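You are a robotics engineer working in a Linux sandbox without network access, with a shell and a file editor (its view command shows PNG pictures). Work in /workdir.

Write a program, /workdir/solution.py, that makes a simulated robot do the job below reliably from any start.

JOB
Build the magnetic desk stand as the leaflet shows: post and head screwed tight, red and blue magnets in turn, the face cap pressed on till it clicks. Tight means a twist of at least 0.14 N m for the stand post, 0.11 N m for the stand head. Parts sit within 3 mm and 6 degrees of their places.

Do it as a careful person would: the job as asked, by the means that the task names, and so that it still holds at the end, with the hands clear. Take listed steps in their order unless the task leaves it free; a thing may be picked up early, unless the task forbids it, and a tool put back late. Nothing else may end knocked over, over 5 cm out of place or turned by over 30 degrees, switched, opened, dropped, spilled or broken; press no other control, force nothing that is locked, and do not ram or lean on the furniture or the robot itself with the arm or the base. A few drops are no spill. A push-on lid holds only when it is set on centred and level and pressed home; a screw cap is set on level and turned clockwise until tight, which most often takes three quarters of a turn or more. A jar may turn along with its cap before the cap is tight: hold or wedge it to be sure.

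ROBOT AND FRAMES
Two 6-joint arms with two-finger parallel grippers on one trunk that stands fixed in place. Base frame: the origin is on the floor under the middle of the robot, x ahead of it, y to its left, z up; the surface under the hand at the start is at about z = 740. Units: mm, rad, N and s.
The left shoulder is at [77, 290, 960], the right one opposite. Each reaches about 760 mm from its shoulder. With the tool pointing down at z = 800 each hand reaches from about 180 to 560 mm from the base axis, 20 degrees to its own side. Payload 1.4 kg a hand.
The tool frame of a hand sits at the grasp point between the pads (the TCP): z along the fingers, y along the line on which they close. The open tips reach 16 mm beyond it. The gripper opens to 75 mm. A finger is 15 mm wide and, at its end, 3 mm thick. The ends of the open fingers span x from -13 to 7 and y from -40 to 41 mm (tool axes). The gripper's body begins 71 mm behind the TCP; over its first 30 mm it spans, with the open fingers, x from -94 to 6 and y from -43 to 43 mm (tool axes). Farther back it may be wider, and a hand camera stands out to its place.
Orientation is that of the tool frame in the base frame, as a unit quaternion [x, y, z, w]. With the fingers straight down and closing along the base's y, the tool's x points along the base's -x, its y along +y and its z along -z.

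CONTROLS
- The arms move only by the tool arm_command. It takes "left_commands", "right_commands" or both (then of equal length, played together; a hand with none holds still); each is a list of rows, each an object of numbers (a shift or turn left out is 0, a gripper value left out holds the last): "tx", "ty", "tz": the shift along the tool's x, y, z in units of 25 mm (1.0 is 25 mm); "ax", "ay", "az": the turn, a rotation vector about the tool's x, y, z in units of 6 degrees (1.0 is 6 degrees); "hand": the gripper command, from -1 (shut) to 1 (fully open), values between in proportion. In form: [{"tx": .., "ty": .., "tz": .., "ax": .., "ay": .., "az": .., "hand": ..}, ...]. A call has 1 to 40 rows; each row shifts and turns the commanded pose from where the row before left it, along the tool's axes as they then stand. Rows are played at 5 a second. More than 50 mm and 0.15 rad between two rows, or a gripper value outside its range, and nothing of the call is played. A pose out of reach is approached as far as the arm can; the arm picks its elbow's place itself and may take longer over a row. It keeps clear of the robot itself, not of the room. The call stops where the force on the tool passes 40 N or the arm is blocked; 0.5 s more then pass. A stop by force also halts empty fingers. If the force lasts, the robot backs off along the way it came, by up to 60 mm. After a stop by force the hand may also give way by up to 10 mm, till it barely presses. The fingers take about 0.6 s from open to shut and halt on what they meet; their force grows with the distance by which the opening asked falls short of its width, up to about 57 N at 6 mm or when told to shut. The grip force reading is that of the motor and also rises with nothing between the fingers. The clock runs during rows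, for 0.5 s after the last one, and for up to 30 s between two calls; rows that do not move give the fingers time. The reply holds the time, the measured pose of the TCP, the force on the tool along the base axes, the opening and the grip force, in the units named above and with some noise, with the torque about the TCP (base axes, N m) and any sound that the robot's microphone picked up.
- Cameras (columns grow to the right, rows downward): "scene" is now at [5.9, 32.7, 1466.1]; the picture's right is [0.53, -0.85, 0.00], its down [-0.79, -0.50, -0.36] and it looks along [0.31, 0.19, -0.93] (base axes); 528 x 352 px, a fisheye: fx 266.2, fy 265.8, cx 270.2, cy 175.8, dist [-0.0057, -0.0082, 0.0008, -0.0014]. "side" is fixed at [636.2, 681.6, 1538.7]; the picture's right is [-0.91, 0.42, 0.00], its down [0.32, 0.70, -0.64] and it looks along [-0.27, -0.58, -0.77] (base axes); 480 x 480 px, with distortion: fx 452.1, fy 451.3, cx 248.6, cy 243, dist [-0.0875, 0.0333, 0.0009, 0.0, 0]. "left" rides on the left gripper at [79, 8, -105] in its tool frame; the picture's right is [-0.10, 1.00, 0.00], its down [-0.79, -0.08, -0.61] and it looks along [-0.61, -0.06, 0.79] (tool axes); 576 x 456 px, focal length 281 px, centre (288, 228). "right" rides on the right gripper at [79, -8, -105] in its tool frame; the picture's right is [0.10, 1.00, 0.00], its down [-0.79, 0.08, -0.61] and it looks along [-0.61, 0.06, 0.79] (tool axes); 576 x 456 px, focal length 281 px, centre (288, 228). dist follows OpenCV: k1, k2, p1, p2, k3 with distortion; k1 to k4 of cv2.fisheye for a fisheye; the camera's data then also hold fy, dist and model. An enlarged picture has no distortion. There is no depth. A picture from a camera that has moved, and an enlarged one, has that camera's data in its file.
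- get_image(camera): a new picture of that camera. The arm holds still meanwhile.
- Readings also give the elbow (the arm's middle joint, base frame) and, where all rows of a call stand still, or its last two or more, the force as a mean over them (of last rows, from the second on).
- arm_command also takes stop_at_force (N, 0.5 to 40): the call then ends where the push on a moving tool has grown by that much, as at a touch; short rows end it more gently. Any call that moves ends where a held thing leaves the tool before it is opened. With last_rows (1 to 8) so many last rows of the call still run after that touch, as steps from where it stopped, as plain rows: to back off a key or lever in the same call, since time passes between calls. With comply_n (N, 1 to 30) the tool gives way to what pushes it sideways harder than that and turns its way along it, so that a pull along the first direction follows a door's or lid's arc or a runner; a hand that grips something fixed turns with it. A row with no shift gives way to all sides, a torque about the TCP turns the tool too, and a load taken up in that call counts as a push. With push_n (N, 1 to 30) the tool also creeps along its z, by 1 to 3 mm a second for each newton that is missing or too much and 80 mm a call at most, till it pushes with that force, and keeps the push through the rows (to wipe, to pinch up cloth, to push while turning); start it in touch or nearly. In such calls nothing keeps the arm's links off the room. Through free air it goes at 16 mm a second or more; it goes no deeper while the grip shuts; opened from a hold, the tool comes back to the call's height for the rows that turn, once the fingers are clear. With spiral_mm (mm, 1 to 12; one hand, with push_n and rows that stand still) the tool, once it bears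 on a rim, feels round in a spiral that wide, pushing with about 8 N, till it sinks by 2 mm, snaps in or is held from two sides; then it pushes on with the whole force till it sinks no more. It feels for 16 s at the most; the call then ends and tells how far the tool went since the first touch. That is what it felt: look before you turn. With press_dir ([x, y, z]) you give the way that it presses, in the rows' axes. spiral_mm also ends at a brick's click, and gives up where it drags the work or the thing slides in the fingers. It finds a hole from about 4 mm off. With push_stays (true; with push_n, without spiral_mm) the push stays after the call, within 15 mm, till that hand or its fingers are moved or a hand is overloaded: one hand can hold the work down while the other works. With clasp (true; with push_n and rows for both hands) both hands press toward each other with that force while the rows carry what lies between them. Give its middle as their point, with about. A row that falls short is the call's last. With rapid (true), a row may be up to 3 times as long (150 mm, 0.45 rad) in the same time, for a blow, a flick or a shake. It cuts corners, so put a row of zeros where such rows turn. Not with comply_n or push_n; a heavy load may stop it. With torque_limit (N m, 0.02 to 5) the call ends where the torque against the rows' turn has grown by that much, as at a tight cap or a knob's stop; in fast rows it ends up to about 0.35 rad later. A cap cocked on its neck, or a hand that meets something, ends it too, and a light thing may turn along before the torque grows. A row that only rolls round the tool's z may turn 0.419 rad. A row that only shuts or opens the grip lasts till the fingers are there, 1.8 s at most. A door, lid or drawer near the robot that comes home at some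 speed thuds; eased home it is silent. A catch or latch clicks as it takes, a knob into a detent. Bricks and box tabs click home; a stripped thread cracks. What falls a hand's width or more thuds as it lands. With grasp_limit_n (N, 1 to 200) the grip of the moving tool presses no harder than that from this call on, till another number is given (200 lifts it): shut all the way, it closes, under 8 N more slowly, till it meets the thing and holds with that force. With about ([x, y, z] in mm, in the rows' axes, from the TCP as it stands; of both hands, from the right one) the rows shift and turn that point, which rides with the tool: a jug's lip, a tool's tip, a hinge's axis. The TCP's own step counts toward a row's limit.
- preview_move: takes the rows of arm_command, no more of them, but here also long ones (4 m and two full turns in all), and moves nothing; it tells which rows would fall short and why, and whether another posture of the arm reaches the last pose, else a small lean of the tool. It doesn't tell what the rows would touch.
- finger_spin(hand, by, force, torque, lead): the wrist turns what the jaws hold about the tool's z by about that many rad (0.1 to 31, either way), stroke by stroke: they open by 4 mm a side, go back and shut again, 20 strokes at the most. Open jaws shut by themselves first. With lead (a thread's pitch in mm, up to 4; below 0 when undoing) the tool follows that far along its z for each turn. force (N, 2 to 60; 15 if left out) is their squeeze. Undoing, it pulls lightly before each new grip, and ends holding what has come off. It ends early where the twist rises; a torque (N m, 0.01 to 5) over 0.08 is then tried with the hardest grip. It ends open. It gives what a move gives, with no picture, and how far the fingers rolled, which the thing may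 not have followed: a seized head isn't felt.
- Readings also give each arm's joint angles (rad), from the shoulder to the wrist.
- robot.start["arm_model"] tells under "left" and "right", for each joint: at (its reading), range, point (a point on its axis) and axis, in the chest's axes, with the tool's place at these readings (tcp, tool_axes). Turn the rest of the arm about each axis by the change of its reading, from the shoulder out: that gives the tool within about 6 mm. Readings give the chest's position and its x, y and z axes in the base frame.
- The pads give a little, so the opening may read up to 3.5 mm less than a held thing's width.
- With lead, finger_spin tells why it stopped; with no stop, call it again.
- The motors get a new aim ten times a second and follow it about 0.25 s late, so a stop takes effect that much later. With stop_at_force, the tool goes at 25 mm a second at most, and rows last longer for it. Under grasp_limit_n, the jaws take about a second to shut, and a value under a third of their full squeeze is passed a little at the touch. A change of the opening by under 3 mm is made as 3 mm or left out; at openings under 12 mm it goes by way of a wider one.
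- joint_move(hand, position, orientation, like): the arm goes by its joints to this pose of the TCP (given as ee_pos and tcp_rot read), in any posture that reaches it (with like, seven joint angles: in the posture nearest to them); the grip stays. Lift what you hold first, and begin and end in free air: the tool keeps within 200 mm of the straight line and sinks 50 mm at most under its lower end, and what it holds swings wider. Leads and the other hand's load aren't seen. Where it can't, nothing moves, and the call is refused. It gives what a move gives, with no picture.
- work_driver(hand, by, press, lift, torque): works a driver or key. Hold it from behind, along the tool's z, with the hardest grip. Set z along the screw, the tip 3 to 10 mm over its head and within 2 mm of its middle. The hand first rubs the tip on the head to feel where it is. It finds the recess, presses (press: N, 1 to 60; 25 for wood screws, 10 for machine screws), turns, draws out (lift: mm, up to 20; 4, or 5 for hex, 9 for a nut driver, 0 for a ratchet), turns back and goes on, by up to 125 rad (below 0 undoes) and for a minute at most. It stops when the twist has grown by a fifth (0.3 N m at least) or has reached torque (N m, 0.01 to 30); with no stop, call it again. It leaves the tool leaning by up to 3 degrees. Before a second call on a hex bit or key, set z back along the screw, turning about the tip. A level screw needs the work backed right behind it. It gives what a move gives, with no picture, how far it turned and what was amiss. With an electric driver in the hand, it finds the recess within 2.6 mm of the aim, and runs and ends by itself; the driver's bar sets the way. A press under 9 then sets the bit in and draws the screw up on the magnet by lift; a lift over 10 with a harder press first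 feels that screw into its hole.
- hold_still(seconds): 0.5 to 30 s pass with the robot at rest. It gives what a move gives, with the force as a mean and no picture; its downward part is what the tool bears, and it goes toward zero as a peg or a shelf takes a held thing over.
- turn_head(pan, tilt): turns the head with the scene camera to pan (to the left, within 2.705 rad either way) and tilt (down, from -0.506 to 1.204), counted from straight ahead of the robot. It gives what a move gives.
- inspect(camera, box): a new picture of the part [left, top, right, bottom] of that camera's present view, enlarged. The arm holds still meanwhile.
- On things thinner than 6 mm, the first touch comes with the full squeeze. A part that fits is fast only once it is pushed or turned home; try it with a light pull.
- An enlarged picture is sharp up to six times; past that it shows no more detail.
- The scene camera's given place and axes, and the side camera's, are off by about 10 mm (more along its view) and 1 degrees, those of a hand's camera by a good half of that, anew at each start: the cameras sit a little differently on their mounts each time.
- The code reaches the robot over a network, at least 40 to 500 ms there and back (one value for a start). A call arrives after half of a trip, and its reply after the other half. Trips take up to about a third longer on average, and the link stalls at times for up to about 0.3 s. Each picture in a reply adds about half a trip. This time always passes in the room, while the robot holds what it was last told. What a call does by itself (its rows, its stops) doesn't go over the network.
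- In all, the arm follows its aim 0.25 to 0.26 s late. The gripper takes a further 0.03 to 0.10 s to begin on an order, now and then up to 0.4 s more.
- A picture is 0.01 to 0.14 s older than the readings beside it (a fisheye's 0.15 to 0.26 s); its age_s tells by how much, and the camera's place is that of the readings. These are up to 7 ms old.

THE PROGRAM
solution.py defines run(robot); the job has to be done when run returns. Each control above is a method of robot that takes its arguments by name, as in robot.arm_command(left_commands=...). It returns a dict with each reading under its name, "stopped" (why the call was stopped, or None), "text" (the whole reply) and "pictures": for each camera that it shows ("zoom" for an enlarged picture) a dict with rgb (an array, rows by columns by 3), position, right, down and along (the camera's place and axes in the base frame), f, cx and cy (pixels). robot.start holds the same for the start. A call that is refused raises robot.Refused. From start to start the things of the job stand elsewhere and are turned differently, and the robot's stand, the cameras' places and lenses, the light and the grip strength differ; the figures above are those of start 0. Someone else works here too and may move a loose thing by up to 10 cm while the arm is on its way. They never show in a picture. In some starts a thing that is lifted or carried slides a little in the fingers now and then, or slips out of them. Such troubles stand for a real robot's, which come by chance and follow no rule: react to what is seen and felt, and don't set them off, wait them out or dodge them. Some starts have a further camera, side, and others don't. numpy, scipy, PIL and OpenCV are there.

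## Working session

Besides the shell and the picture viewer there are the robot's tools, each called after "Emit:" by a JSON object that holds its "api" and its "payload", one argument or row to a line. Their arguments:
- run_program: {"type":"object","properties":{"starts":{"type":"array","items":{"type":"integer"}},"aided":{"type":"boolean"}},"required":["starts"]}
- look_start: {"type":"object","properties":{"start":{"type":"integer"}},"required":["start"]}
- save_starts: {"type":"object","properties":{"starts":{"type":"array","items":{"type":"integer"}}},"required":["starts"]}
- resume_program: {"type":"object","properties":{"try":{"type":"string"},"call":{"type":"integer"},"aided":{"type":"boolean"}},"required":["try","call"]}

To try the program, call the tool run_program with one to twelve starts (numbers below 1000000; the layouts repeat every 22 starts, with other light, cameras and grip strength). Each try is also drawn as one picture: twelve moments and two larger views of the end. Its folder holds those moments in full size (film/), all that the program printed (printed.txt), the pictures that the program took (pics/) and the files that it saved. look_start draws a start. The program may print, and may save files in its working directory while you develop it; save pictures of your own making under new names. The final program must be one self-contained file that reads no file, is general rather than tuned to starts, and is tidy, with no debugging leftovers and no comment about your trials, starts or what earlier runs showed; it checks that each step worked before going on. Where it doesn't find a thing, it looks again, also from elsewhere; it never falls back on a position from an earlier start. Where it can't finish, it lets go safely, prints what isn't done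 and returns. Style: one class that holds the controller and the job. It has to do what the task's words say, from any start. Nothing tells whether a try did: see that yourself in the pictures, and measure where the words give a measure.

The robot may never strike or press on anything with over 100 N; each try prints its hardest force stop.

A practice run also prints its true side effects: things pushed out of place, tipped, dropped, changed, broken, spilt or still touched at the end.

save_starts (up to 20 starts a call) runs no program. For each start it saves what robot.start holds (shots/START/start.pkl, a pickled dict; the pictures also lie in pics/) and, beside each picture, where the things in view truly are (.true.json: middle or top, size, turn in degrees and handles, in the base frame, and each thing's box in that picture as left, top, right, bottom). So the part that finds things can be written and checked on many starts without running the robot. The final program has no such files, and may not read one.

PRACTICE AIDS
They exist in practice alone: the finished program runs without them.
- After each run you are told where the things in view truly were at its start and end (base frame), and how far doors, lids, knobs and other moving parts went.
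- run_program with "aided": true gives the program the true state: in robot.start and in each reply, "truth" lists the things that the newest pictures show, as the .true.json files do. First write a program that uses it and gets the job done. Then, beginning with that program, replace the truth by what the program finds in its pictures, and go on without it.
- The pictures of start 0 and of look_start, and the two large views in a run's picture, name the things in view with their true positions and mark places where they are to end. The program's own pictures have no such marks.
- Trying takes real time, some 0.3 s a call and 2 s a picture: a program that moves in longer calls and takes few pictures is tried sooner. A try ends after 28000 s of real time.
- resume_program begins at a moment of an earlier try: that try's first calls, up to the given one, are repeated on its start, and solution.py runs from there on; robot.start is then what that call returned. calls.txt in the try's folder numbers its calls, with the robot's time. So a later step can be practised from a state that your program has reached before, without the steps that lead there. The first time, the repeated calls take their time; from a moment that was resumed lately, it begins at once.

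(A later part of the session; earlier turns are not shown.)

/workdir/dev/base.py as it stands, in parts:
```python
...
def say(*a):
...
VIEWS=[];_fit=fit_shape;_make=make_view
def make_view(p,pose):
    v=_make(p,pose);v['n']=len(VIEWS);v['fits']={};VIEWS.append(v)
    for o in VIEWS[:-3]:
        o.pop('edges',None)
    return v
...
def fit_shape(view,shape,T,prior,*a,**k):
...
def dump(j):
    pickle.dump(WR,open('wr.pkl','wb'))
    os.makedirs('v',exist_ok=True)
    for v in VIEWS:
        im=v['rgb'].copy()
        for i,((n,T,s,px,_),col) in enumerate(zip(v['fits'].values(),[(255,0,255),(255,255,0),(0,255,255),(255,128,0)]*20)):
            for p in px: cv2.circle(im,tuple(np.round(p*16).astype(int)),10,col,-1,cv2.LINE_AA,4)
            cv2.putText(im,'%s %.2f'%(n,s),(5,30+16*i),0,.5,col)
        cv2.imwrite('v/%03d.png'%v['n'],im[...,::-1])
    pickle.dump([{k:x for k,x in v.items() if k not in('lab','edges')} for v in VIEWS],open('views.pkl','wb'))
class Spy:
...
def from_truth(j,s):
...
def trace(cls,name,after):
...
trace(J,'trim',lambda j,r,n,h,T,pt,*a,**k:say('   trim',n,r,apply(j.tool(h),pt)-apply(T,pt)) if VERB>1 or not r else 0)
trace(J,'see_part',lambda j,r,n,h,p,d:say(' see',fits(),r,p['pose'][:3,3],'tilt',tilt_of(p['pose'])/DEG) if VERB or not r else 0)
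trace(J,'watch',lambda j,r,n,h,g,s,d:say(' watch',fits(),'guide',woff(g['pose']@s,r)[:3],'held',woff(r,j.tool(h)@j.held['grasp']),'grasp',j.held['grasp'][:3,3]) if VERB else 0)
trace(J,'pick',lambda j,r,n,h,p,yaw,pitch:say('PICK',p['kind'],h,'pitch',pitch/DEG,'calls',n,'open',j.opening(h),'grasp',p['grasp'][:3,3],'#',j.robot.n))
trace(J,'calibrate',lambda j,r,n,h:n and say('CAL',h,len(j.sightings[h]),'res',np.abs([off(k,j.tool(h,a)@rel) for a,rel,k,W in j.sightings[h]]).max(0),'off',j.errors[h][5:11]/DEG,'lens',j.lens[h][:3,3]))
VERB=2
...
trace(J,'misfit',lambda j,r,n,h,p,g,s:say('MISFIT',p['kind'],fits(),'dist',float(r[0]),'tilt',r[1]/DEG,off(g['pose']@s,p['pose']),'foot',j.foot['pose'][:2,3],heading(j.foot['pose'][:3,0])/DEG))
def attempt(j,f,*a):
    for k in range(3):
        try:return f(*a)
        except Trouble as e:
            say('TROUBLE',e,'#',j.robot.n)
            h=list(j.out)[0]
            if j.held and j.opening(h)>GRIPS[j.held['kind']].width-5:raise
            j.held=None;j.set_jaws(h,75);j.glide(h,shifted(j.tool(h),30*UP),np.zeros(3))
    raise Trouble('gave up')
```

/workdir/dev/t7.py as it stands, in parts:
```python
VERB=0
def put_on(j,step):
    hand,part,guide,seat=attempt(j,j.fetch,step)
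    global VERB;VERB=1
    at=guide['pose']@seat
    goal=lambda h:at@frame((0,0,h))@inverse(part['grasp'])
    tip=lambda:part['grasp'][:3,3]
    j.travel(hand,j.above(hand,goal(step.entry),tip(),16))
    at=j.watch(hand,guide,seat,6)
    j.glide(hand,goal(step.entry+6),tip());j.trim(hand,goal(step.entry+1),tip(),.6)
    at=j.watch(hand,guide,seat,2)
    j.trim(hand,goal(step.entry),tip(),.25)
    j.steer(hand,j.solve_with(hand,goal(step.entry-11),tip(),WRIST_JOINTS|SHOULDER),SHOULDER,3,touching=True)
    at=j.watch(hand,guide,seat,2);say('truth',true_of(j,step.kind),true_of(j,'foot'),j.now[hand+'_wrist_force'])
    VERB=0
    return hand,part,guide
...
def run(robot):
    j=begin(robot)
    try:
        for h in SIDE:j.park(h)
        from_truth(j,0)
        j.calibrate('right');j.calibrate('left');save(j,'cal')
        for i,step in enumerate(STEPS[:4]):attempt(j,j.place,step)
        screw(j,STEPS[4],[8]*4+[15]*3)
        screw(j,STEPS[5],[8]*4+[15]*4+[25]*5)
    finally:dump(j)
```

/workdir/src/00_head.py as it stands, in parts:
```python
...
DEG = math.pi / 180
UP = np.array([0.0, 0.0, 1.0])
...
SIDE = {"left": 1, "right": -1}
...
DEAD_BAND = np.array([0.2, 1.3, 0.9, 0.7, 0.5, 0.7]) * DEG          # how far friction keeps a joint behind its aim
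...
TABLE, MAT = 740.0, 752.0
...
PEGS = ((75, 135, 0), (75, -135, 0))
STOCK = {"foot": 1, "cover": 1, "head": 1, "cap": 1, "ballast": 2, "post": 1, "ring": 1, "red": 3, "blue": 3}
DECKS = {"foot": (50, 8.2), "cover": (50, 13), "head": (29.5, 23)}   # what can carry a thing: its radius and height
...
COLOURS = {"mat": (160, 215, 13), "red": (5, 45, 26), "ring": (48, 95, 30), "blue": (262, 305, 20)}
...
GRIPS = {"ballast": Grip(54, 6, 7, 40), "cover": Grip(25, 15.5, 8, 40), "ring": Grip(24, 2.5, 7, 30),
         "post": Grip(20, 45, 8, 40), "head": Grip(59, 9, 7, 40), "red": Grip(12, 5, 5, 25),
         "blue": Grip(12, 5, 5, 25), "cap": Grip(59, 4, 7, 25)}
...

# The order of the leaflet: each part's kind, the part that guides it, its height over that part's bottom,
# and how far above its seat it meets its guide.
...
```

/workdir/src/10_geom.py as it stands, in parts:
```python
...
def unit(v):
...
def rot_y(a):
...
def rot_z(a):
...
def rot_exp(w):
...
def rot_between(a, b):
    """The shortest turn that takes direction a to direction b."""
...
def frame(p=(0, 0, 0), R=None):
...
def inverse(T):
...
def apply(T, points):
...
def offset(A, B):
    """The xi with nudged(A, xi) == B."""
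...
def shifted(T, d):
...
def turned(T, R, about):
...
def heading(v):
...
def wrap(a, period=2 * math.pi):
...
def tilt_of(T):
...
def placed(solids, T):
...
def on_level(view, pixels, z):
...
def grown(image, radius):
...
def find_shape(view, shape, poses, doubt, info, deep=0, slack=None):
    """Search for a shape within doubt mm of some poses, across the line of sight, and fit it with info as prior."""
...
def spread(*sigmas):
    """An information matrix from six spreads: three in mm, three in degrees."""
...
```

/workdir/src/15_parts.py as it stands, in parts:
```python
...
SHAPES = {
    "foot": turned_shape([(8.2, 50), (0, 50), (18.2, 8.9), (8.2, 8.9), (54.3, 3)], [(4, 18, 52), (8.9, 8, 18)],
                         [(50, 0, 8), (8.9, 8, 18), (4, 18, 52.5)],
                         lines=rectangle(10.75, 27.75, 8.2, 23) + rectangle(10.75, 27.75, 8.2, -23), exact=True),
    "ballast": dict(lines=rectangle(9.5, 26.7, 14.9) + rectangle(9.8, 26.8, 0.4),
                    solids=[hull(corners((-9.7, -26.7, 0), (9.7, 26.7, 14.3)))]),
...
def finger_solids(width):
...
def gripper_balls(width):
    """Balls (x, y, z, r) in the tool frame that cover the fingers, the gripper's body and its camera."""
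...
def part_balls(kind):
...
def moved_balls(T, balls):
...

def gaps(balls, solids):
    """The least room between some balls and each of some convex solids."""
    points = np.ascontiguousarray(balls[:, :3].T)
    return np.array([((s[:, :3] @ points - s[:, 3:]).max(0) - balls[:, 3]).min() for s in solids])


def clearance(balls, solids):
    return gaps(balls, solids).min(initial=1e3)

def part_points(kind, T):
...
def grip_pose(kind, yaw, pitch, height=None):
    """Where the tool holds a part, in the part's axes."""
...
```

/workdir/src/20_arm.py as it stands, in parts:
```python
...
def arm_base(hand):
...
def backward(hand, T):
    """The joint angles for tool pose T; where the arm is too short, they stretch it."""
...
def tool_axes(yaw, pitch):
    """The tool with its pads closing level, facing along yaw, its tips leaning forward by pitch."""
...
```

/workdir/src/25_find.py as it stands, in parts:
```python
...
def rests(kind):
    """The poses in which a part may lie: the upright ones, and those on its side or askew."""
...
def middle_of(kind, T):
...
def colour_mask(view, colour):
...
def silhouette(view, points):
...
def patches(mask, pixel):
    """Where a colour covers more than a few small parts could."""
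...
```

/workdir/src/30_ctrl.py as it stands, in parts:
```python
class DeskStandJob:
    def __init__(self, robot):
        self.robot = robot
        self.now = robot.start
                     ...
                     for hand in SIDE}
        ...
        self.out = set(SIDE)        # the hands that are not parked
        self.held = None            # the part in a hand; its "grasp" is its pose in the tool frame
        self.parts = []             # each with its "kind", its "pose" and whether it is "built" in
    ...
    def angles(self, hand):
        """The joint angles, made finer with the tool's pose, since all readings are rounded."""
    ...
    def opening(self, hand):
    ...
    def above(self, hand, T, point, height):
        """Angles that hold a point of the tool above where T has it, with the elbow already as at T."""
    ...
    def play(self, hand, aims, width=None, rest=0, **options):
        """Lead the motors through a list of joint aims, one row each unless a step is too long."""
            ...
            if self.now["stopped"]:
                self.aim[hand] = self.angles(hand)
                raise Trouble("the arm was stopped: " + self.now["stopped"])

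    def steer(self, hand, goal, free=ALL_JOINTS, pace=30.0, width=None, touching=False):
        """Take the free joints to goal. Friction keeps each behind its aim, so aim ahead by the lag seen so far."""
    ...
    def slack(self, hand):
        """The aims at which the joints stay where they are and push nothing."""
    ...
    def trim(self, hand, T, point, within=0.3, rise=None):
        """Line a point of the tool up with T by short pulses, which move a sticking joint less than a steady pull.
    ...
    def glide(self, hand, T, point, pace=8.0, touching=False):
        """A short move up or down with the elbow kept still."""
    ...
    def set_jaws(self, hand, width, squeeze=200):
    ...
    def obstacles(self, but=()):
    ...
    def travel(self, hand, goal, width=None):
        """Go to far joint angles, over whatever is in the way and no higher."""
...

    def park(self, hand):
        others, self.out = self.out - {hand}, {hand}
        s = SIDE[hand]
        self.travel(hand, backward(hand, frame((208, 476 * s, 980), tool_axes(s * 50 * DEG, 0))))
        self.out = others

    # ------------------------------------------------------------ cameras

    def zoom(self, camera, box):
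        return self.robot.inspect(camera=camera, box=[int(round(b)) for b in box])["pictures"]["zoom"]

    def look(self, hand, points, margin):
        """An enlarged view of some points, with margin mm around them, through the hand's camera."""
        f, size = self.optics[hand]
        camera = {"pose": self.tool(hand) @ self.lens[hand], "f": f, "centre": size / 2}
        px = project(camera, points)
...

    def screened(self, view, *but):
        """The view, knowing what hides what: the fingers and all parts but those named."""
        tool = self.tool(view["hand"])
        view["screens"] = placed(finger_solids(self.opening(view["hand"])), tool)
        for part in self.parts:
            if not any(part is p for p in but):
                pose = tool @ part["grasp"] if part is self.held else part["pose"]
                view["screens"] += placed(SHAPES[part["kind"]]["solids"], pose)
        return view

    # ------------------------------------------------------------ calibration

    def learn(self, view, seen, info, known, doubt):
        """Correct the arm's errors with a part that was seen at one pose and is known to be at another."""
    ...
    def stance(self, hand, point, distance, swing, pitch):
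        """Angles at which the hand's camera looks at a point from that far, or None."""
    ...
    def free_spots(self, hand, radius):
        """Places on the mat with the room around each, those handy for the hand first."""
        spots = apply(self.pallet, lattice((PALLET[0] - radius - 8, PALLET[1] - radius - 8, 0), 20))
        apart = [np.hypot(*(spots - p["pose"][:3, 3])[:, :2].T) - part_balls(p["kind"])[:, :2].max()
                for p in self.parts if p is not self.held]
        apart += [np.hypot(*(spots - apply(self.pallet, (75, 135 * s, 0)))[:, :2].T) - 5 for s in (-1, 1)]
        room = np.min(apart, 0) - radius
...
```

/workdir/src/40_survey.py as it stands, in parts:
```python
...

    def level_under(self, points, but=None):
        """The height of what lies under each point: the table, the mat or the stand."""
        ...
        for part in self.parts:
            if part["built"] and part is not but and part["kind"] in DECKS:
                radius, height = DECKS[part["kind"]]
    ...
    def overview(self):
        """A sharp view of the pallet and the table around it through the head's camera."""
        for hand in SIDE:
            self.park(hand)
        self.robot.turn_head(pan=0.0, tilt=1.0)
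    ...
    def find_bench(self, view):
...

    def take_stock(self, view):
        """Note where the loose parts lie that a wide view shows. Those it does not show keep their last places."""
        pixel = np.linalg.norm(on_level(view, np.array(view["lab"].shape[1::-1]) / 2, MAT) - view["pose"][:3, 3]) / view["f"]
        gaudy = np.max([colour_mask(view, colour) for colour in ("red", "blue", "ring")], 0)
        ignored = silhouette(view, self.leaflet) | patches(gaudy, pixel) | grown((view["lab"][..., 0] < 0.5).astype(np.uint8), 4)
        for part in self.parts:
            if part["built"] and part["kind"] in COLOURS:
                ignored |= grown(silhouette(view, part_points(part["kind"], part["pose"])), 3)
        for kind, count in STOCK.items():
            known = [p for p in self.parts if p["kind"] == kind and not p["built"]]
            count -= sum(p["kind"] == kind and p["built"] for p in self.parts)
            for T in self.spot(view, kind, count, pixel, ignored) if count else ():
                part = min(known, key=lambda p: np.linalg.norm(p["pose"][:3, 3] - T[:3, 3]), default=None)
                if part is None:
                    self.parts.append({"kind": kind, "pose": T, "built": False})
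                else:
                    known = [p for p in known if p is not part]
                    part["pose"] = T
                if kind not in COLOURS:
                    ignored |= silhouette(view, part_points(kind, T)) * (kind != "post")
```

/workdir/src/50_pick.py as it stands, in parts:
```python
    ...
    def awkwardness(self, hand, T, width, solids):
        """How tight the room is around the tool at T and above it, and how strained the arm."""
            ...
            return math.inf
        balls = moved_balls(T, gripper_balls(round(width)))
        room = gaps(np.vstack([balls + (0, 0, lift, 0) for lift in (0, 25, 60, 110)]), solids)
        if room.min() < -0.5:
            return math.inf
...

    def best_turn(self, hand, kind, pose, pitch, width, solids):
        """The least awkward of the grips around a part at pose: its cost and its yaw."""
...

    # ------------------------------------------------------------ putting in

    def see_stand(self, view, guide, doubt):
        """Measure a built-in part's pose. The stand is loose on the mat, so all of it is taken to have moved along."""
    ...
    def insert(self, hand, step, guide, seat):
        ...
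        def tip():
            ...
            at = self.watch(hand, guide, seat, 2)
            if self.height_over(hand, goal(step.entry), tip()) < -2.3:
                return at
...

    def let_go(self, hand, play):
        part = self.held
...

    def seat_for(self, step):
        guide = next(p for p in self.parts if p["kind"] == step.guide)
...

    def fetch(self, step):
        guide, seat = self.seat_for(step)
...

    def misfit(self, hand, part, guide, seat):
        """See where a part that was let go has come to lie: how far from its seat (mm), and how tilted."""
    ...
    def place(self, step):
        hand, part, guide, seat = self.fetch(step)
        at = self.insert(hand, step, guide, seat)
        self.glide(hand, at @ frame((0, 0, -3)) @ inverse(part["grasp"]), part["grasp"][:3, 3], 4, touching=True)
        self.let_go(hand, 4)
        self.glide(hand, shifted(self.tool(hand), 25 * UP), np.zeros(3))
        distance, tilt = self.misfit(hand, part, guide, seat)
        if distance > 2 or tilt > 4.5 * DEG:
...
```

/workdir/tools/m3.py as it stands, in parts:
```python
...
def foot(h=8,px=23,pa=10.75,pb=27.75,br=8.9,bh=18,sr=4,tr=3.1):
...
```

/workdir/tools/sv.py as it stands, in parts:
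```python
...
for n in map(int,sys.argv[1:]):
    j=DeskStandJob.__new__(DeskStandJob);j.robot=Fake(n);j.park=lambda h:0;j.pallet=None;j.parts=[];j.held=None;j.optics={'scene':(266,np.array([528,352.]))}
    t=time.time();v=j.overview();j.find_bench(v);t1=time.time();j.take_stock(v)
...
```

```bash
cd /workdir && python3 - <<'E'
p='/workdir/src/40_survey.py';s=open(p).read()
a=s.index('    def take_stock')
s=s[:a]+'''    def take_stock(self, view):
        """Note where the loose parts lie that a wide view shows. Those it does not show keep their last places."""
        pixel = np.linalg.norm(on_level(view, np.array(view["lab"].shape[1::-1]) / 2, MAT) - view["pose"][:3, 3]) / view["f"]
        gaudy = np.max([colour_mask(view, colour) for colour in ("red", "blue", "ring")], 0)
        blank = (view["lab"][..., 0] < 0.5).astype(np.uint8)
        ignored = silhouette(view, self.leaflet) | patches(gaudy, pixel) | grown(blank, 4)
        for part in self.parts:
            if part["built"] and part["kind"] in COLOURS:
                ignored |= grown(silhouette(view, part_points(part["kind"], part["pose"])), 4 / pixel)
        self.screened(view, *self.loose())
        for kind, count in STOCK.items():
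            count -= sum(p["kind"] == kind and p["built"] for p in self.parts)
            poses = self.spot(view, kind, count, pixel, ignored) if count else []
            unseen = [p["pose"] for p in self.loose(kind)
                      if all(np.linalg.norm(middle_of(kind, p["pose"]) - middle_of(kind, T)) > 25 for T in poses)]
            self.parts = [p for p in self.parts if p["built"] or p["kind"] != kind]
            self.parts += [{"kind": kind, "pose": T, "built": False}
                           for T in ([self.settled(view, kind, T) for T in poses] + unseen)[:count]]
            for T in poses if kind in ("foot", "cover", "head", "cap") else ():
                ignored |= silhouette(view, part_points(kind, T))

    def loose(self, kind=None):
        return [p for p in self.parts if not p["built"] and kind in (None, p["kind"])]

    def settled(self, view, kind, T):
        """A pose that was seen, made level if it nearly is, and moved along the line of sight till the part rests."""
        ray = middle_of(kind, T) - view["pose"][:3, 3]
        for axis in range(3 if kind == "ballast" else 1):
            if abs(T[2, 2 - axis]) > math.cos(7 * DEG):
                T = turned(T, rot_between(T[:3, 2 - axis] * np.sign(T[2, 2 - axis]), UP), middle_of(kind, T))
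        if kind != "ballast" and abs(T[2, 2]) < math.sin(12 * DEG):
            T = turned(T, rot_between(T[:3, 2], T[:3, 2] * (1, 1, 0)), middle_of(kind, T))
        points = part_points(kind, T)
        inward = 5 * unit((middle_of(kind, T) - points) * (1, 1, 0))
        gap = (points[:, 2] - self.level_under(points + inward + 4 * UP)).min()
        return shifted(T, -ray * gap / ray[2]) if abs(gap) < 14 else T

    def survey(self):
        """Find the stand and the loose parts with the head's camera."""
        view = self.overview()
        if self.foot:
            widest = [p for p in self.parts if p["built"] and p["kind"] in DECKS]
            self.see_stand(view, max(widest, key=lambda p: p["pose"][2, 3]), 110)
        else:
            self.find_bench(view)
        self.take_stock(view)
        if not self.foot:
            if not self.loose("foot"):
                raise Trouble("the foot is not seen")
            self.foot = self.loose("foot")[0]
            self.foot["built"] = True

    def search(self, kind):
        """Look for a part that the head's camera does not show, through the hands' cameras."""
        for x, y in ((130, 0), (130, -220), (130, 220), (-80, 0), (-80, -250), (-80, 250), (130, -400), (130, 400)):
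            place = apply(self.pallet, (x, y, 0))
            for hand in sorted(SIDE, key=lambda h: np.linalg.norm(place - arm_base(h))):
                a = self.stance(hand, place, 340, 0, 0)
                if a is not None:
                    self.travel(hand, a, width=75)
                    self.take_stock(self.look(hand, place[None], 170))
                    if self.loose(kind):
                        return
        raise Trouble("no %s is found" % kind)
'''
open(p,'w').write(s)

p='/workdir/src/30_ctrl.py';s=open(p).read()
a=s.index('    def screened(');b=s.index('    # ------------------------------------------------------------ calibration')
s=s[:a]+'''    def screened(self, view, *but):
        """The view, knowing what hides what: the fingers and all parts but those named."""
        view["screens"] = []
        if "hand" in view:
            tool = self.tool(view["hand"])
            view["screens"] += placed(finger_solids(self.opening(view["hand"])), tool)
        for part in self.parts:
            if not any(part is p for p in but):
                pose = tool @ part["grasp"] if part is self.held else part["pose"]
                view["screens"] += placed(SHAPES[part["kind"]]["solids"], pose)
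        return view

'''+s[b:]
a=s.index('    def park(');b=s.index('    # ------------------------------------------------------------ cameras')
s=s[:a]+'''    def park(self, hand):
        """Take a hand out of the way. The last move also settles the motors' aim, which a stop leaves in doubt."""
        others, self.out = self.out - {hand}, {hand}
        s = SIDE[hand]
        T = frame((208, 476 * s, 980), tool_axes(s * 50 * DEG, 0))
        self.travel(hand, backward(hand, T))
        if hand in self.jolted:
            self.now = self.robot.joint_move(hand=hand, position=T[:3, 3].tolist(), like=self.now[hand + "_joint angles"],
                                             orientation=Rotation.from_matrix(T[:3, :3]).as_quat().tolist())
            self.aim[hand] = backward(hand, T)
            self.lag[hand] = np.array([-DEAD_BAND, DEAD_BAND])
            self.jolted.remove(hand)
        self.out = others

'''+s[b:]
s=s.replace('''                self.aim[hand] = self.angles(hand)
                raise''','''                self.aim[hand] = self.angles(hand)
                self.jolted.add(hand)
                raise''')
s=s.replace('''        self.held = None   ''','''        self.jolted = set()         # the hands whose last move was stopped
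        self.held = None   ''')
s=s.replace('''        for hand in SIDE:
            self.park(hand)''','''XX''')
s=s.replace('''        apart += [np.hypot(*(spots - apply(self.pallet, (75, 135 * s, 0)))[:, :2].T) - 5 for s in (-1, 1)]''','''        apart += [np.hypot(*(spots - apply(self.pallet, peg))[:, :2].T) - 5 for peg in PEGS]''')
s=s.replace('''        apart = [np.hypot(*(spots - p["pose"][:3, 3])[:, :2].T) - part_balls(p["kind"])[:, :2].max()
                for p in self.parts if p is not self.held]''','''        apart = [np.linalg.norm((spots[:, None] - part_points(p["kind"], p["pose"]))[..., :2], axis=2).min(1)
                 for p in self.parts if p is not self.held]
        apart.append(np.hypot(*(spots - self.foot["pose"][:3, 3])[:, :2].T) - 50)''')
open(p,'w').write(s)
p='/workdir/src/40_survey.py';s=open(p).read()
s=s.replace('''        for hand in SIDE:
            self.park(hand)''','''        for hand in sorted(self.out):
            self.park(hand)''').replace('def level_under(self, points, but=None)','def level_under(self, points)').replace(' and part is not but and ',' and ')
open(p,'w').write(s)

p='/workdir/src/50_pick.py';s=open(p).read()
a=s.index('    def best_turn(');b=s.index('    # ------------------------------------------------------------ putting in')
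s=s[:a]+'''    def best_turn(self, hand, kind, pose, pitch, width, solids, lean=0.0):
        """The least awkward of the grips around a part at pose: its cost and its yaw.

        With lean, the part is tipped by that much about the line on which the fingers close."""
        yaws = np.arange(0, 360, 180 if kind == "ballast" else 10) * DEG
        grips = [tipped(kind, pose, yaw, lean) @ grip_pose(kind, yaw, pitch) for yaw in yaws]
        return min((self.awkwardness(hand, T, width, solids), yaw) for T, yaw in zip(grips, yaws))

    def plan(self, part, seat, leans=(0,), hands=SIDE):
        """The best way to take a part and set it at seat."""
        kind, grip = part["kind"], GRIPS[part["kind"]]
        there = self.obstacles([part])
        best = Way(math.inf, part)
        for degrees, hand, pose in itertools.product(sorted(range(-60, 66, 5), key=lambda d: abs(d - 10)), hands,
                                                     namings(kind, part["pose"])):
            pitch, cost = degrees * DEG, ((degrees - 10) / 9) ** 2 + (hand not in self.out)
            if cost < best.cost:
                here = there + placed(SHAPES[kind]["solids"], pose)
                more, yaw = self.best_turn(hand, kind, pose, pitch, grip.width + 2 * grip.play, here)
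                cost += more
            for lean in np.sign(pitch) * np.radians(leans) if cost < best.cost else ():
                more, final = self.best_turn(hand, kind, seat, pitch, grip.width + 4, there, lean)
                if cost + more + 40 * lean ** 2 < best.cost:
                    best = Way(cost + more + 40 * lean ** 2, part, pose, hand, pitch, yaw, final, lean)
        return best

    # ------------------------------------------------------------ picking up and setting down

    def see_part(self, hand, part, doubt, others=()):
        """Measure a loose part's pose through the hand's camera; it may also lie in one of the other poses."""
        kind, shape, old = part["kind"], SHAPES[part["kind"]], part["pose"]
        view = self.screened(self.look(hand, part_points(kind, old), doubt + 4), part)
        fits = [find_shape(view, shape, poses, doubt, spread(doubt, doubt, 4, 5, 5, 10)) for poses in ([old], others) if poses]
        seen, info, share = max(fits, key=lambda fit: fit[2] + 0.05 * (fit is fits[0]))
        if share < 0.4:
            self.parts = [p for p in self.parts if p is not part]
            raise Trouble("the %s is not where it was" % kind)
        rest = self.settled(view, kind, seen)
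        if abs(rest[2, 2]) > 0.9999 and 0 < abs(rest[2, 3] - seen[2, 3]) < 7:
            seen = self.learn(view, seen, info, rest, (50, 50, 0.5, 0.6, 0.6, 90))
            rest = self.settled(view, kind, seen)
            rest = fit_shape(self.screened(view, part), shape, seen, (rest, spread(9, 9, 0.6, 0.3, 0.3, 9)), (4, 3, 2))[0]
        elif abs(rest[2, 3] - seen[2, 3]) < 7:
            rest = shifted(rest, (seen[:3, 3] - rest[:3, 3]) / 2)
        else:
            rest = seen
        part["pose"] = like(kind, rest, old)

    def approach(self, way):
        """Hover over a part and look at it; tells whether it lies so that the planned grip still fits."""
        part, hand = way.part, way.hand
        kind, grip = part["kind"], GRIPS[part["kind"]]
        part["pose"] = way.pose
        held = grip_pose(kind, way.yaw, way.pitch)
        self.travel(hand, self.above(hand, way.pose @ held, TIPS, self.rise_over(way)), max(grip.width + 2 * grip.play, 40))
        under = middle_of(kind, way.pose) * (1, 1, 0) + UP * part_points(kind, way.pose)[:, 2].min()
        self.see_part(hand, part, 14, [shifted(T, under) for T in sum(rests(kind), [])] if kind in COLOURS else ())
        return (np.linalg.norm(offset(way.pose, part["pose"])[3:]) < 12 * DEG and
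                self.awkwardness(hand, part["pose"] @ held, grip.width + 2 * grip.play, self.obstacles()) < math.inf)

    @staticmethod
    def rise_over(way):
        """How far over its grip the tool has to be for the fingertips to be well clear of the part."""
        kind, pose = way.part["kind"], way.part["pose"]
        return part_points(kind, pose)[:, 2].max() - apply(pose @ grip_pose(kind, way.yaw, way.pitch), TIPS)[2] + 20

    def pick(self, way):
        part, hand = way.part, way.hand
        kind, grip = part["kind"], GRIPS[part["kind"]]

        def goal(lift=0.0):
            return shifted(part["pose"] @ grip_pose(kind, way.yaw, way.pitch), lift * UP)

        over = self.rise_over(way) - 10
        self.steer(hand, self.above(hand, goal(), TIPS, over), pace=10, width=grip.width + 2 * grip.play)
        self.trim(hand, goal(over), TIPS, 1.2, 4.0)
        self.glide(hand, goal(2), TIPS)
        self.see_part(hand, part, 4)
        self.trim(hand, goal(), TIPS, 0.7, 1.0)
        self.set_jaws(hand, 0, grip.squeeze)
        if not -4.5 < self.opening(hand) - grip.width < 1.5:
            raise Trouble("the fingers did not close on the %s" % kind)
        grasp = inverse(self.tool(hand)) @ part["pose"]
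        middle = apply(grasp, (0, 0, grip.height + 4))
        across = grasp[:3, 1] * np.sign(grasp[1, 1]) if kind == "ballast" else np.cross(grasp[:3, 2], np.cross((0, 1, 0), grasp[:3, 2]))
        part["grasp"] = shifted(turned(grasp, rot_between(across, (0, 1, 0)), middle), (0, -middle[1], 0))
        self.held = part
        self.glide(hand, shifted(self.tool(hand), 25 * UP), TIPS)

    def let_go(self, hand, play, rise):
        part = self.held
        part["pose"] = self.tool(hand) @ part["grasp"]
        self.play(hand, [self.slack(hand)], rest=1)
        self.set_jaws(hand, GRIPS[part["kind"]].width + 2 * play)
        self.held = None
        self.glide(hand, shifted(self.tool(hand), rise * UP), TIPS)

    def set_down(self, hand, pose):
        """Stand the held part on the mat at pose and let it go."""
        part = self.held
        T = pose @ inverse(part["grasp"])
        self.travel(hand, self.above(hand, T, TIPS, 22))
        self.glide(hand, shifted(T, -5 * UP), TIPS, 4, touching=True)
        self.let_go(hand, 6, part_balls(part["kind"])[:, 2].max() + 15)
        part["pose"] = frame((*part["pose"][:2, 3], MAT), rot_z(heading(part["pose"][:3, 0])))

    def relay(self, part, seat):
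        """Stand a part up where a hand can take it on to its seat."""
        kind = part["kind"]
        radius = part_balls(kind)[:, :2].max() + 8
        for hand in sorted(SIDE, key=lambda h: np.linalg.norm(seat[:3, 3] - arm_base(h))):
            for spot in self.free_spots(hand, radius)[::9][:8]:
                way = self.plan(part, frame(spot), LEANS.get(kind, (0,)))
                if way.cost < math.inf and self.plan({**part, "pose": frame(spot)}, seat).cost < AWKWARD:
                    if self.approach(way):
                        self.pick(way)
                        self.set_down(way.hand, tipped(kind, frame(spot), way.final, way.lean) @ frame(R=rot_z(way.final - way.yaw)))
                    return True
        return False

    def fetch(self, step):
        """Take up a part for a step. Returns the hand, the part's guide, and its seat on that guide."""
        for _ in range(5):
            if not self.loose(step.kind):
                self.search(step.kind)
            guide, seat = self.seat_for(step)
            way = Way(math.inf, None)
            for part in sorted(self.loose(step.kind), key=lambda p: np.linalg.norm(p["pose"][:3, 3] - guide["pose"][:3, 3])):
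                if way.cost > 6:
                    way = min(self.plan(part, guide["pose"] @ seat), way, key=lambda w: w.cost)
            if way.cost > AWKWARD and self.relay(way.part, guide["pose"] @ seat):
                continue
            if way.cost == math.inf:
                break
            if self.approach(way):
                self.pick(way)
                return way.hand, guide, seat @ frame(R=rot_z(way.final - way.yaw))
        raise Trouble("the %s cannot be taken" % step.kind)

'''+s[b:]
a=s.index('    def let_go(self, hand, play):');b=s.index('    def seat_for(');s=s[:a]+s[b:]
a=s.rindex('    def fetch(');b=s.index('    def misfit(');s=s[:a]+s[b:]
s=s.replace('''        hand, part, guide, seat = self.fetch(step)
''','''        hand, guide, seat = self.fetch(step)
        part = self.held
''').replace('''        self.let_go(hand, 4)
        self.glide(hand, shifted(self.tool(hand), 25 * UP), np.zeros(3))
''','''        self.let_go(hand, 4, 25)
''')
s=s.replace('''        balls = moved_balls(T, gripper_balls(round(width)))
        room = gaps(np.vstack([balls + (0, 0, lift, 0) for lift in (0, 25, 60, 110)]), solids)
''','''        balls = moved_balls(T, gripper_balls(round(width)))
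        room = gaps(np.vstack([balls + (0, 0, lift, 0) for lift in (0, 12, 30, 60, 110)]), solids)
''')
s=s.replace("goal(step.entry), tip()) < -2.3:","goal(step.entry), tip()) < -step.depth:")
open(p,'w').write(s)

p='/workdir/src/15_parts.py';s=open(p).read()
s=s.replace('''def gaps(balls, solids):
    """The least room between some balls and each of some convex solids."""
    points = np.ascontiguousarray(balls[:, :3].T)
    return np.array([((s[:, :3] @ points - s[:, 3:]).max(0) - balls[:, 3]).min() for s in solids])
''','''def gaps(balls, solids):
    """The least room between some balls and each of some convex solids; above 30 mm it is only an estimate."""
    points = np.ascontiguousarray(balls[:, :3].T)
    low, high = (balls[:, :3] - balls[:, 3:]).min(0), (balls[:, :3] + balls[:, 3:]).max(0)
    rough = [(s[:, :3] @ (low + high) / 2 - np.abs(s[:, :3]) @ (high - low) / 2 - s[:, 3]).max() for s in solids]
    return np.array([far if far > 30 else ((s[:, :3] @ points - s[:, 3:]).max(0) - balls[:, 3]).min()
                     for s, far in zip(solids, rough)])
''')
s+='''

def tipped(kind, pose, yaw, lean):
    """A part standing at pose, tipped over its lower edge about the line on which a grip at yaw closes."""
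    edge = rot_z(yaw) @ (np.sign(lean) * part_balls(kind)[:, 0].max(), 0, 0)
    return pose @ turned(np.eye(4), rot_z(yaw) @ rot_y(lean) @ rot_z(-yaw), edge)


def namings(kind, pose):
    """A part that looks the same upside down has two poses. Returns those that are not head down."""
    poses = [pose]
    if kind in ("ballast", "ring", "red", "blue"):
        poses.append(turned(pose, rot_exp(pose[:3, 1] * math.pi), middle_of(kind, pose)))
    return [T for T in poses if T[2, 2] > -0.5]


def like(kind, pose, old):
    """Of the poses that describe the same lie of a part, the one nearest to old."""
    pose = max(namings(kind, pose) or [pose], key=lambda T: T[:3, 2] @ old[:3, 2])
    period = {"ballast": math.pi, "head": math.pi / 3}.get(kind, 1e-6)
    turn = heading((pose[:3, :3].T @ rot_between(old[:3, 2], pose[:3, 2]) @ old[:3, :3])[:, 0])
    return pose @ frame(R=rot_z(turn - wrap(turn, period)))
'''
open(p,'w').write(s)

p='/workdir/src/00_head.py';s=open(p).read()
a=s.index('# The order of')
s=s[:a]+'''LEANS = {"red": (0, 12, 24), "blue": (0, 12, 24), "ring": (0, 15, 30, 45), "ballast": (0, 15, 30)}   # rights itself from
TIPS = np.array([1.5, 0, 14])   # the point between the fingertips, in the tool frame

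# A way to move a part: the hand, its pitch and yaw on the part, and its yaw and the part's lean at the goal.
Way = collections.namedtuple("Way", "cost part pose hand pitch yaw final lean", defaults=[None] * 6)
AWKWARD = 45

# The order of the leaflet: each part's kind, the part that guides it, its height over that part's bottom,
# how far above its seat it meets its guide, and how far below that it is surely in.
Step = collections.namedtuple("Step", "kind guide height entry depth")
STEPS = [Step("ballast", "foot", 3.6, 4.4, 2.3)] * 2 + [
    Step("cover", "foot", 9.4, 35, 2.3), Step("ring", "foot", 34.3, 20, 2.3), Step("post", "foot", 44.3, 10, 2.3),
    Step("head", "post", 84.3, 10, 2.3)] + [Step("red", "head", 19, 4, 2.3)] * 3 + [
    Step("blue", "head", 19, 4, 2.3)] * 3 + [Step("cap", "head", 19, 4, 1)]
'''
open(p,'w').write(s)

open('/workdir/src/70_job.py','w').write('''
    # ------------------------------------------------------------ the job

    def recover(self):
        """After a mishap: put down what is still held, clear the hands away and find everything again."""
        for hand in sorted(self.out):
            if self.held and self.opening(hand) > GRIPS[self.held["kind"]].width - 5:
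                self.put_aside(hand)
            elif self.held:
                self.parts = [p for p in self.parts if p is not self.held]
                self.held = None
            else:
                self.play(hand, [self.slack(hand)], rest=1)
                self.set_jaws(hand, min(self.opening(hand) + 12, 75))
            self.glide(hand, shifted(self.tool(hand), 40 * UP), TIPS)
        self.survey()

    def put_aside(self, hand):
        part, kind = self.held, self.held["kind"]
        self.glide(hand, shifted(self.tool(hand), 45 * UP), TIPS)
        solids = self.obstacles()
        spots = self.free_spots(hand, part_balls(kind)[:, :2].max() + 8)[::7][:6]
        poses = [frame(spot, rot_z(yaw * DEG)) for spot in spots for yaw in range(0, 360, 15)]
        self.set_down(hand, min(poses, key=lambda T: self.awkwardness(hand, T @ inverse(part["grasp"]), GRIPS[kind].width + 12, solids)))

    def persist(self, action, *details):
        """Do something, and try it again after a mishap."""
        for attempt in range(5):
            try:
                if attempt:
                    self.recover()
                return action(*details)
            except Trouble as trouble:
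                last = trouble
        raise last
''')
p='/workdir/dev/base.py';s=open(p).read()
a=s.index("def attempt(");s=s[:a]
a=s.index("trace(J,'see_part'");b=s.index("trace(J,'watch'")
s=s[:a]+"trace(J,'see_part',lambda j,r,n,h,p,d,o=():say(' see',fits(),p['pose'][:3,3],'tilt',tilt_of(p['pose'])/DEG) if VERB else 0)\n"+s[b:]
a=s.index("trace(J,'pick'");b=s.index("trace(J,'calibrate'")
s=s[:a]+"trace(J,'pick',lambda j,r,n,w:say('PICK',w.part['kind'],w.hand,'cost',float(w.cost),'pitch',round(w.pitch/DEG),'lean',round(w.lean/DEG),'at',w.pose[:3,3].round(),'calls',n,'open',j.opening(w.hand),'grasp',w.part['grasp'][:3,3],'#',j.robot.n))\n"+s[b:]
s=s.replace("o.pop('edges',None)","o.pop('edges',None);o.pop('maps',None)").replace("if k not in('lab','edges')","if k not in('lab','edges','maps')")
s+='''trace(J,'take_stock',lambda j,r,n,v:say('STOCK v%d'%v['n'],' '.join('%s%s%s'%(p['kind'],tuple(int(x) for x in p['pose'][:2,3]),'t%d'%(tilt_of(p['pose'])/DEG) if tilt_of(p['pose'])>.1 else '') for p in j.loose()).replace(', ',','),'#',j.robot.n))
trace(J,'set_down',lambda j,r,n,h,p:say('SETDOWN',h,p[:3,3],'#',j.robot.n))
class Trouble(RuntimeError):
    def __init__(s,m):super().__init__(m);say('TROUBLE',m,fits() if VIEWS else '')
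'''
open(p,'w').write(s)
p='/workdir/dev/t7.py';s=open(p).read()
s=s.replace("hand,part,guide,seat=attempt(j,j.fetch,step)","hand,guide,seat=j.persist(j.fetch,step);part=j.held").replace("attempt(j,j.place,step)","j.persist(j.place,step)")
s=s.replace('''        for h in SIDE:j.park(h)
        from_truth(j,0)
''','''        j.survey()
''')
open(p,'w').write(s)
E
sed -i 's/j.pallet=None;j.parts=\[\]/j.pallet=None;j.out=set();j.foot=None;j.parts=[]/' tools/sv.py && python3 tools/sv.py 2 6 15 && ./build.sh dev/base.py dev/t7.py
```

```text
2 14 0.9+15.3s [ 9.11 13.18] 0.2 leaf [609.93  84.7 ] | foot 0.88, cover 0.74, head 0.79 t36/37, cap 0.67, ballast 0.91, ballast 0.91, post 0.66, ring 0.86, red 0.88, red 0.85, red 0.82, blue 0.86, blue 0.85, blue 0.82
6 14 0.7+9.9s [ -3.44 -12.91] 0.1 leaf [766.25 118.35] | foot 0.89, cover 0.72 t14/14, head 0.82, cap 0.66 t15/14, ballast 0.88, ballast 0.90, post 0.64, ring 0.87, red 0.88, red 0.87, red 0.78 t90/90, blue 0.91, blue 0.88, blue 0.67 t0/90
15 14 0.7+6.5s [ 7.74 10.79] 1.1 leaf [585.55  68.11] | foot 0.86, cover 0.79, head 0.85, cap 0.71 e[-50. 112.   0.], ballast 0.93, ballast 0.92, post 0.68, ring 0.85, red 0.92, red 0.91, red 0.84, blue 0.86, blue 0.86, blue 0.76 t90/90
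```

Emit:
{"api": "run_program", "payload": {
  "starts": [0,3],
  "aided": true
}}

```text
start 0: the program crashed; ended at 478 s after 238 calls; force stops 0; side effects: none; picture: runs/024_start0/film.png
truly, at the start (base frame, mm): ballast weight middle [345.0, 185.0, 759.0], turned -87.0 degrees; ballast weight middle [410.0, 185.0, 759.0], turned -94.0 degrees; foot cover middle [530.0, 374.0, 764.0], turned -153.0 degrees; trim ring middle [365.0, 315.0, 757.0], turned -90.0 degrees; red magnet middle [608.0, 64.0, 746.0], turned 130.0 degrees; blue magnet middle [437.0, -108.0, 758.0], turned 151.0 degrees; red magnet middle [411.0, -69.0, 758.0], turned 22.0 degrees; blue magnet middle [298.0, -106.0, 758.0], turned -91.0 degrees; red magnet middle [400.0, -216.0, 758.0], turned -90.0 degrees; blue magnet middle [340.0, -216.0, 758.0], turned -90.0 degrees; stand post middle [515.0, 185.0, 800.0], turned -90.0 degrees; stand head middle [543.0, -94.0, 763.0], turned 141.0 degrees; face cap middle [572.0, -243.0, 760.0], turned -43.0 degrees; desk stand pallet middle [440.0, 50.0, 751.0], turned -90.0 degrees; stand foot middle [480.0, 50.0, 780.0], turned -90.0 degrees
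truly, at the end (base frame, mm): ballast weight middle [456.0, 50.0, 763.0], turned -91.0 degrees; ballast weight middle [503.0, 50.0, 763.0], turned -91.0 degrees; foot cover middle [479.0, 50.0, 774.0], turned 172.0 degrees; trim ring middle [479.0, 50.0, 792.0], turned -137.0 degrees; red magnet middle [608.0, 64.0, 746.0], turned 130.0 degrees; blue magnet middle [437.0, -108.0, 758.0], turned 151.0 degrees; red magnet middle [411.0, -69.0, 758.0], turned 22.0 degrees; blue magnet middle [298.0, -106.0, 758.0], turned -90.0 degrees; red magnet middle [400.0, -216.0, 758.0], turned -90.0 degrees; blue magnet middle [340.0, -216.0, 758.0], turned -90.0 degrees; stand post middle [480.0, 50.0, 850.0], turned -130.0 degrees; stand head middle [543.0, -94.0, 763.0], turned 141.0 degrees; face cap middle [572.0, -243.0, 760.0], turned -43.0 degrees; stand foot middle [480.0, 50.0, 780.0], turned -91.0 degrees; desk stand pallet middle [440.0, 50.0, 751.0], turned -90.0 degrees; desk stand leaflet middle [746.0, 27.0, 873.0], turned -85.0 degrees
Traceback (most recent call last):
  File "solution.py", line 1653, in run
    screw(j,STEPS[4],[8]*4+[15]*3)
    ~~~~~^^^^^^^^^^^^^^^^^^^^^^^^^
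  File "solution.py", line 1629, in screw
    seen,rise=j.see_screw(hand,part,guide)
              ~~~~~~~~~~~^^^^^^^^^^^^^^^^^
  File "solution.py", line 1458, in see_screw
    below = self.see_stand(view, guide, 7)
  File "solution.py", line 1335, in see_stand
    raise Trouble("the %s is not seen" % guide["kind"])
<run_path>.Trouble: the foot is not seen

start 3: the program crashed; ended at 623 s after 339 calls; force stops 0; side effects: none; picture: runs/024_start3/film.png
truly, at the start (base frame, mm): ballast weight middle [345.0, 135.0, 759.0], turned -87.0 degrees; ballast weight middle [410.0, 135.0, 759.0], turned -94.0 degrees; foot cover middle [478.0, 293.0, 764.0], turned 71.0 degrees; trim ring middle [365.0, 265.0, 757.0], turned -90.0 degrees; red magnet middle [585.0, 34.0, 758.0], turned 152.0 degrees; blue magnet middle [335.0, 34.0, 758.0], turned 154.0 degrees; red magnet middle [508.0, -72.0, 758.0], turned -45.0 degrees; blue magnet middle [431.0, -132.0, 758.0], turned 158.0 degrees; red magnet middle [400.0, -266.0, 758.0], turned -90.0 degrees; blue magnet middle [340.0, -266.0, 758.0], turned -90.0 degrees; stand post middle [515.0, 135.0, 800.0], turned -90.0 degrees; stand head middle [486.0, -217.0, 763.0], turned 93.0 degrees; face cap middle [547.0, -291.0, 760.0], turned -90.0 degrees; desk stand pallet middle [440.0, 0.0, 751.0], turned -90.0 degrees; stand foot middle [480.0, 0.0, 780.0], turned -90.0 degrees
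truly, at the end (base frame, mm): ballast weight middle [455.0, 0.0, 763.0], turned -90.0 degrees; ballast weight middle [501.0, 0.0, 763.0], turned -90.0 degrees; foot cover middle [478.0, 1.0, 774.0], turned 24.0 degrees; trim ring middle [499.0, -6.0, 786.0], turned -115.0 degrees; red magnet middle [585.0, 34.0, 758.0], turned 152.0 degrees; blue magnet middle [335.0, 34.0, 758.0], turned 154.0 degrees; red magnet middle [508.0, -72.0, 758.0], turned -45.0 degrees; blue magnet middle [431.0, -132.0, 758.0], turned 158.0 degrees; red magnet middle [400.0, -266.0, 758.0], turned -90.0 degrees; blue magnet middle [340.0, -266.0, 758.0], turned -90.0 degrees; stand post middle [515.0, 135.0, 800.0], turned -90.0 degrees; stand head middle [486.0, -217.0, 763.0], turned 93.0 degrees; face cap middle [547.0, -291.0, 760.0], turned -90.0 degrees; stand foot middle [479.0, 0.0, 780.0], turned -90.0 degrees; desk stand pallet middle [440.0, 0.0, 751.0], turned -90.0 degrees; desk stand leaflet middle [718.0, -1.0, 873.0], turned -87.0 degrees
Traceback (most recent call last):
  File "solution.py", line 1652, in run
    for i,step in enumerate(STEPS[:4]):j.persist(j.place,step)
                                       ~~~~~~~~~^^^^^^^^^^^^^^
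  File "solution.py", line 1502, in persist
    raise last
  File "solution.py", line 1499, in persist
    return action(*details)
  File "solution.py", line 1406, in place
    hand, guide, seat = self.fetch(step)
                        ~~~~~~~~~~^^^^^^
  File "solution.py", line 1325, in fetch
    raise Trouble("the %s cannot be taken" % step.kind)
<run_path>.Trouble: the ring cannot be taken
```

```bash
cd /workdir && for s in 0 3; do grep -v "steer miss" runs/024_start$s/log.txt | cut -c1-210; echo; done
```

```text
STOCK v1 foot(497,63) cover(548,387) head(557,-80) cap(586,-230) ballast(426,199) ballast(361,199) post(532,198) ring(383,330) red(624,77) red(426,-54) red(414,-201) blue(452,-94) blue(312,-91) blue(354,-201) #
CAL right 8 res [1.32 1.42 0.87 0.11 0.18 0.28] off [-1.3   0.2   0.94  0.69  2.32 -1.59] lens [  78.17   -5.74 -103.76]
CAL left 9 res [0.78 1.85 1.13 0.14 0.18 0.19] off [ 0.3   0.57  0.58  2.32 -3.74 -0.9 ] lens [ 73.29  11.36 -96.71]
STATE cal call 71
PICK ballast left cost 8.26 pitch 10 lean 0 at [427. 199. 752.] calls 10 open 53.40 grasp [ 3.37  0.   22.1 ] # 85
MISFIT ballast v26 foot 0.78 ballast 0.87 dist 0.17 tilt 2.29 [ 0.14 -0.17  0.13 -0.54  2.23  0.41] foot [500.36  64.87] -0.29
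PICK ballast left cost 8.61 pitch 10 lean 0 at [362. 200. 752.] calls 7 open 53.40 grasp [ 2.84 -0.   22.91] # 110
MISFIT ballast v32 foot 0.78 ballast 0.89 dist 1.45 tilt 0.66 [ 1.23  0.58 -0.53  0.18  0.64  0.1 ] foot [499.4   64.92] -0.28
PICK cover left cost 4.50 pitch 10 lean 0 at [548. 387. 752.] calls 8 open 23.80 grasp [ 5.95  0.   33.11] # 145
MISFIT cover v38 foot 0.71 cover 0.58 dist 0.29 tilt 0.40 [-0.3  -0.26  0.35 -0.01 -0.4   0.01] foot [498.83  63.03] -0.29
PICK ring left cost 11.00 pitch 10 lean 0 at [383. 330. 751.] calls 9 open 22.80 grasp [ 2.62 -0.   19.51] # 178
MISFIT ring v44 foot 0.69 ring 0.72 dist 0.80 tilt 0.48 [-0.73  0.44 -0.11 -0.39 -0.29  0.  ] foot [498.07  61.33] -0.29
PICK post left cost 0.03 pitch 10 lean 0 at [532. 199. 752.] calls 14 open 19.00 grasp [ 9.4   0.   61.17] # 212
 watch v47 post 0.60 foot 0.65 guide [-0.01  0.01 -0.03] held [ 2.14 -3.44 27.01 -0.76 -1.03 -0.13] grasp [ 8.65 -0.18 60.97]
 watch v48 post 0.70 foot 0.76 guide [ 0.   -0.01  0.02] held [ 0.22 -0.48 18.09 -0.15 -0.11  0.03] grasp [ 8.64 -0.24 60.95]
   trim 12 False [ 3.54 -2.74 12.45]
 watch v49 post 0.66 foot 0.70 guide [-0.01 -0.01 -0.01] held [ 1.37 -1.56  9.94  0.07  0.59  0.  ] grasp [ 8.66 -0.2  60.98]
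truth [([482.0, 48.0, 856.0], -100.0, 0)] [([480.0, 50.0, 780.0], -90.0, 0)] [-2.2, 0.7, 3.1]
strokes 10.00 51.46 -108.54
TROUBLE the foot is not seen v50 foot 0.13

STOCK v1 foot(481,14) cover(475,306) head(488,-202) cap(549,-275) ballast(344,147) ballast(409,148) post(514,149) ring(363,278) red(585,49) red(509,-57) red(402,-252) blue(432,-118) blue(343,-253) blue(335,46) 
CAL right 9 res [1.29 1.43 0.86 0.13 0.18 0.34] off [ 0.34 -0.12  0.58  0.44 -0.63  0.52] lens [ 76.52   2.05 -91.37]
CAL left 9 res [1.89 1.65 1.41 0.13 0.11 0.36] off [ 0.73 -1.39  1.8  -5.77  0.2   1.  ] lens [  83.55   11.3  -102.37]
STATE cal call 75
PICK ballast left cost 9.90 pitch 20 lean 0 at [409. 148. 752.] calls 10 open 53.50 grasp [ 4.63  0.   22.99] # 89
MISFIT ballast v31 foot 0.83 ballast 0.90 dist 1.30 tilt 2.48 [-0.84  0.03 -1.    0.24 -2.47  0.45] foot [481.49  12.63] 0.09
PICK ballast left cost 8.91 pitch 10 lean 0 at [344. 147. 752.] calls 9 open 53.50 grasp [ 2.99 -0.   23.24] # 142
MISFIT ballast v37 foot 0.83 ballast 0.92 dist 1.13 tilt 3.40 [-0.85  0.31 -0.67  0.21 -3.4   0.27] foot [482.63  14.47] 0.43
PICK cover left cost 4.82 pitch 15 lean 0 at [476. 307. 752.] calls 8 open 23.80 grasp [ 6.48  0.   32.77] # 170
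   trim 12 False [ 16.43 -13.07  89.63]
TROUBLE the foot is not seen v41 cover 0.60 foot 0.22
SETDOWN left [399.59 113.4  752.  ] # 196
STOCK v43 cover(399,110) head(488,-202) cap(549,-275) post(514,149) ring(363,278) red(585,49) red(509,-57) red(402,-252) blue(432,-118) blue(343,-253) blue(335,46) # 205
PICK cover right cost 5.82 pitch 15 lean 0 at [400. 110. 752.] calls 11 open 24.30 grasp [ 7.31  0.   32.2 ] # 219
MISFIT cover v49 foot 0.72 cover 0.59 dist 0.54 tilt 0.32 [-0.76 -0.69  0.6   0.24 -0.22 -0.  ] foot [480.74  16.05] 0.11
PICK ring left cost 12.69 pitch 15 lean 0 at [363. 278. 751.] calls 10 open 22.40 grasp [ 3.72  0.   19.58] # 256
   trim 12 False [ 29.68 -21.39  83.96]
  !call 281 arm_command None ["left hand out of reach, approached as far as the arm can: row 1 (row 1: the arm can't take that pose from this posture; short by 5.0 mm and 0.017 rad)"]
MISFIT ring v55 foot 0.56 ring 0.55 dist 5.70 tilt 0.73 [-6.98  1.37  0.3  -0.05 -0.73  0.01] foot [475.27  14.51] 0.11
TROUBLE the ring does not sit right v55 foot 0.56 ring 0.55
STOCK v57 head(488,-202) cap(549,-275) post(514,149) ring(500,8) red(584,48) red(509,-57) red(402,-252) blue(432,-118) blue(335,46) blue(343,-253) # 294
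TROUBLE the ring cannot be taken v58 ring 0.94
STOCK v60 head(488,-202) cap(549,-275) post(514,149) ring(501,8) red(585,49) red(509,-57) red(403,-252) blue(432,-118) blue(335,46) blue(343,-253) # 308
TROUBLE the ring is not where it was v61 ring 0.36
STOCK v63 head(488,-202) cap(549,-275) post(514,149) ring(500,8) red(584,49) red(509,-57) red(402,-252) blue(432,-118) blue(343,-253) blue(335,46) # 322
TROUBLE the ring cannot be taken v64 ring 0.46
STOCK v66 head(488,-202) cap(549,-275) post(513,149) ring(500,8) red(584,49) red(509,-57) red(403,-252) blue(432,-118) blue(335,47) blue(343,-253) # 336
TROUBLE the ring cannot be taken v67 ring 0.44
```

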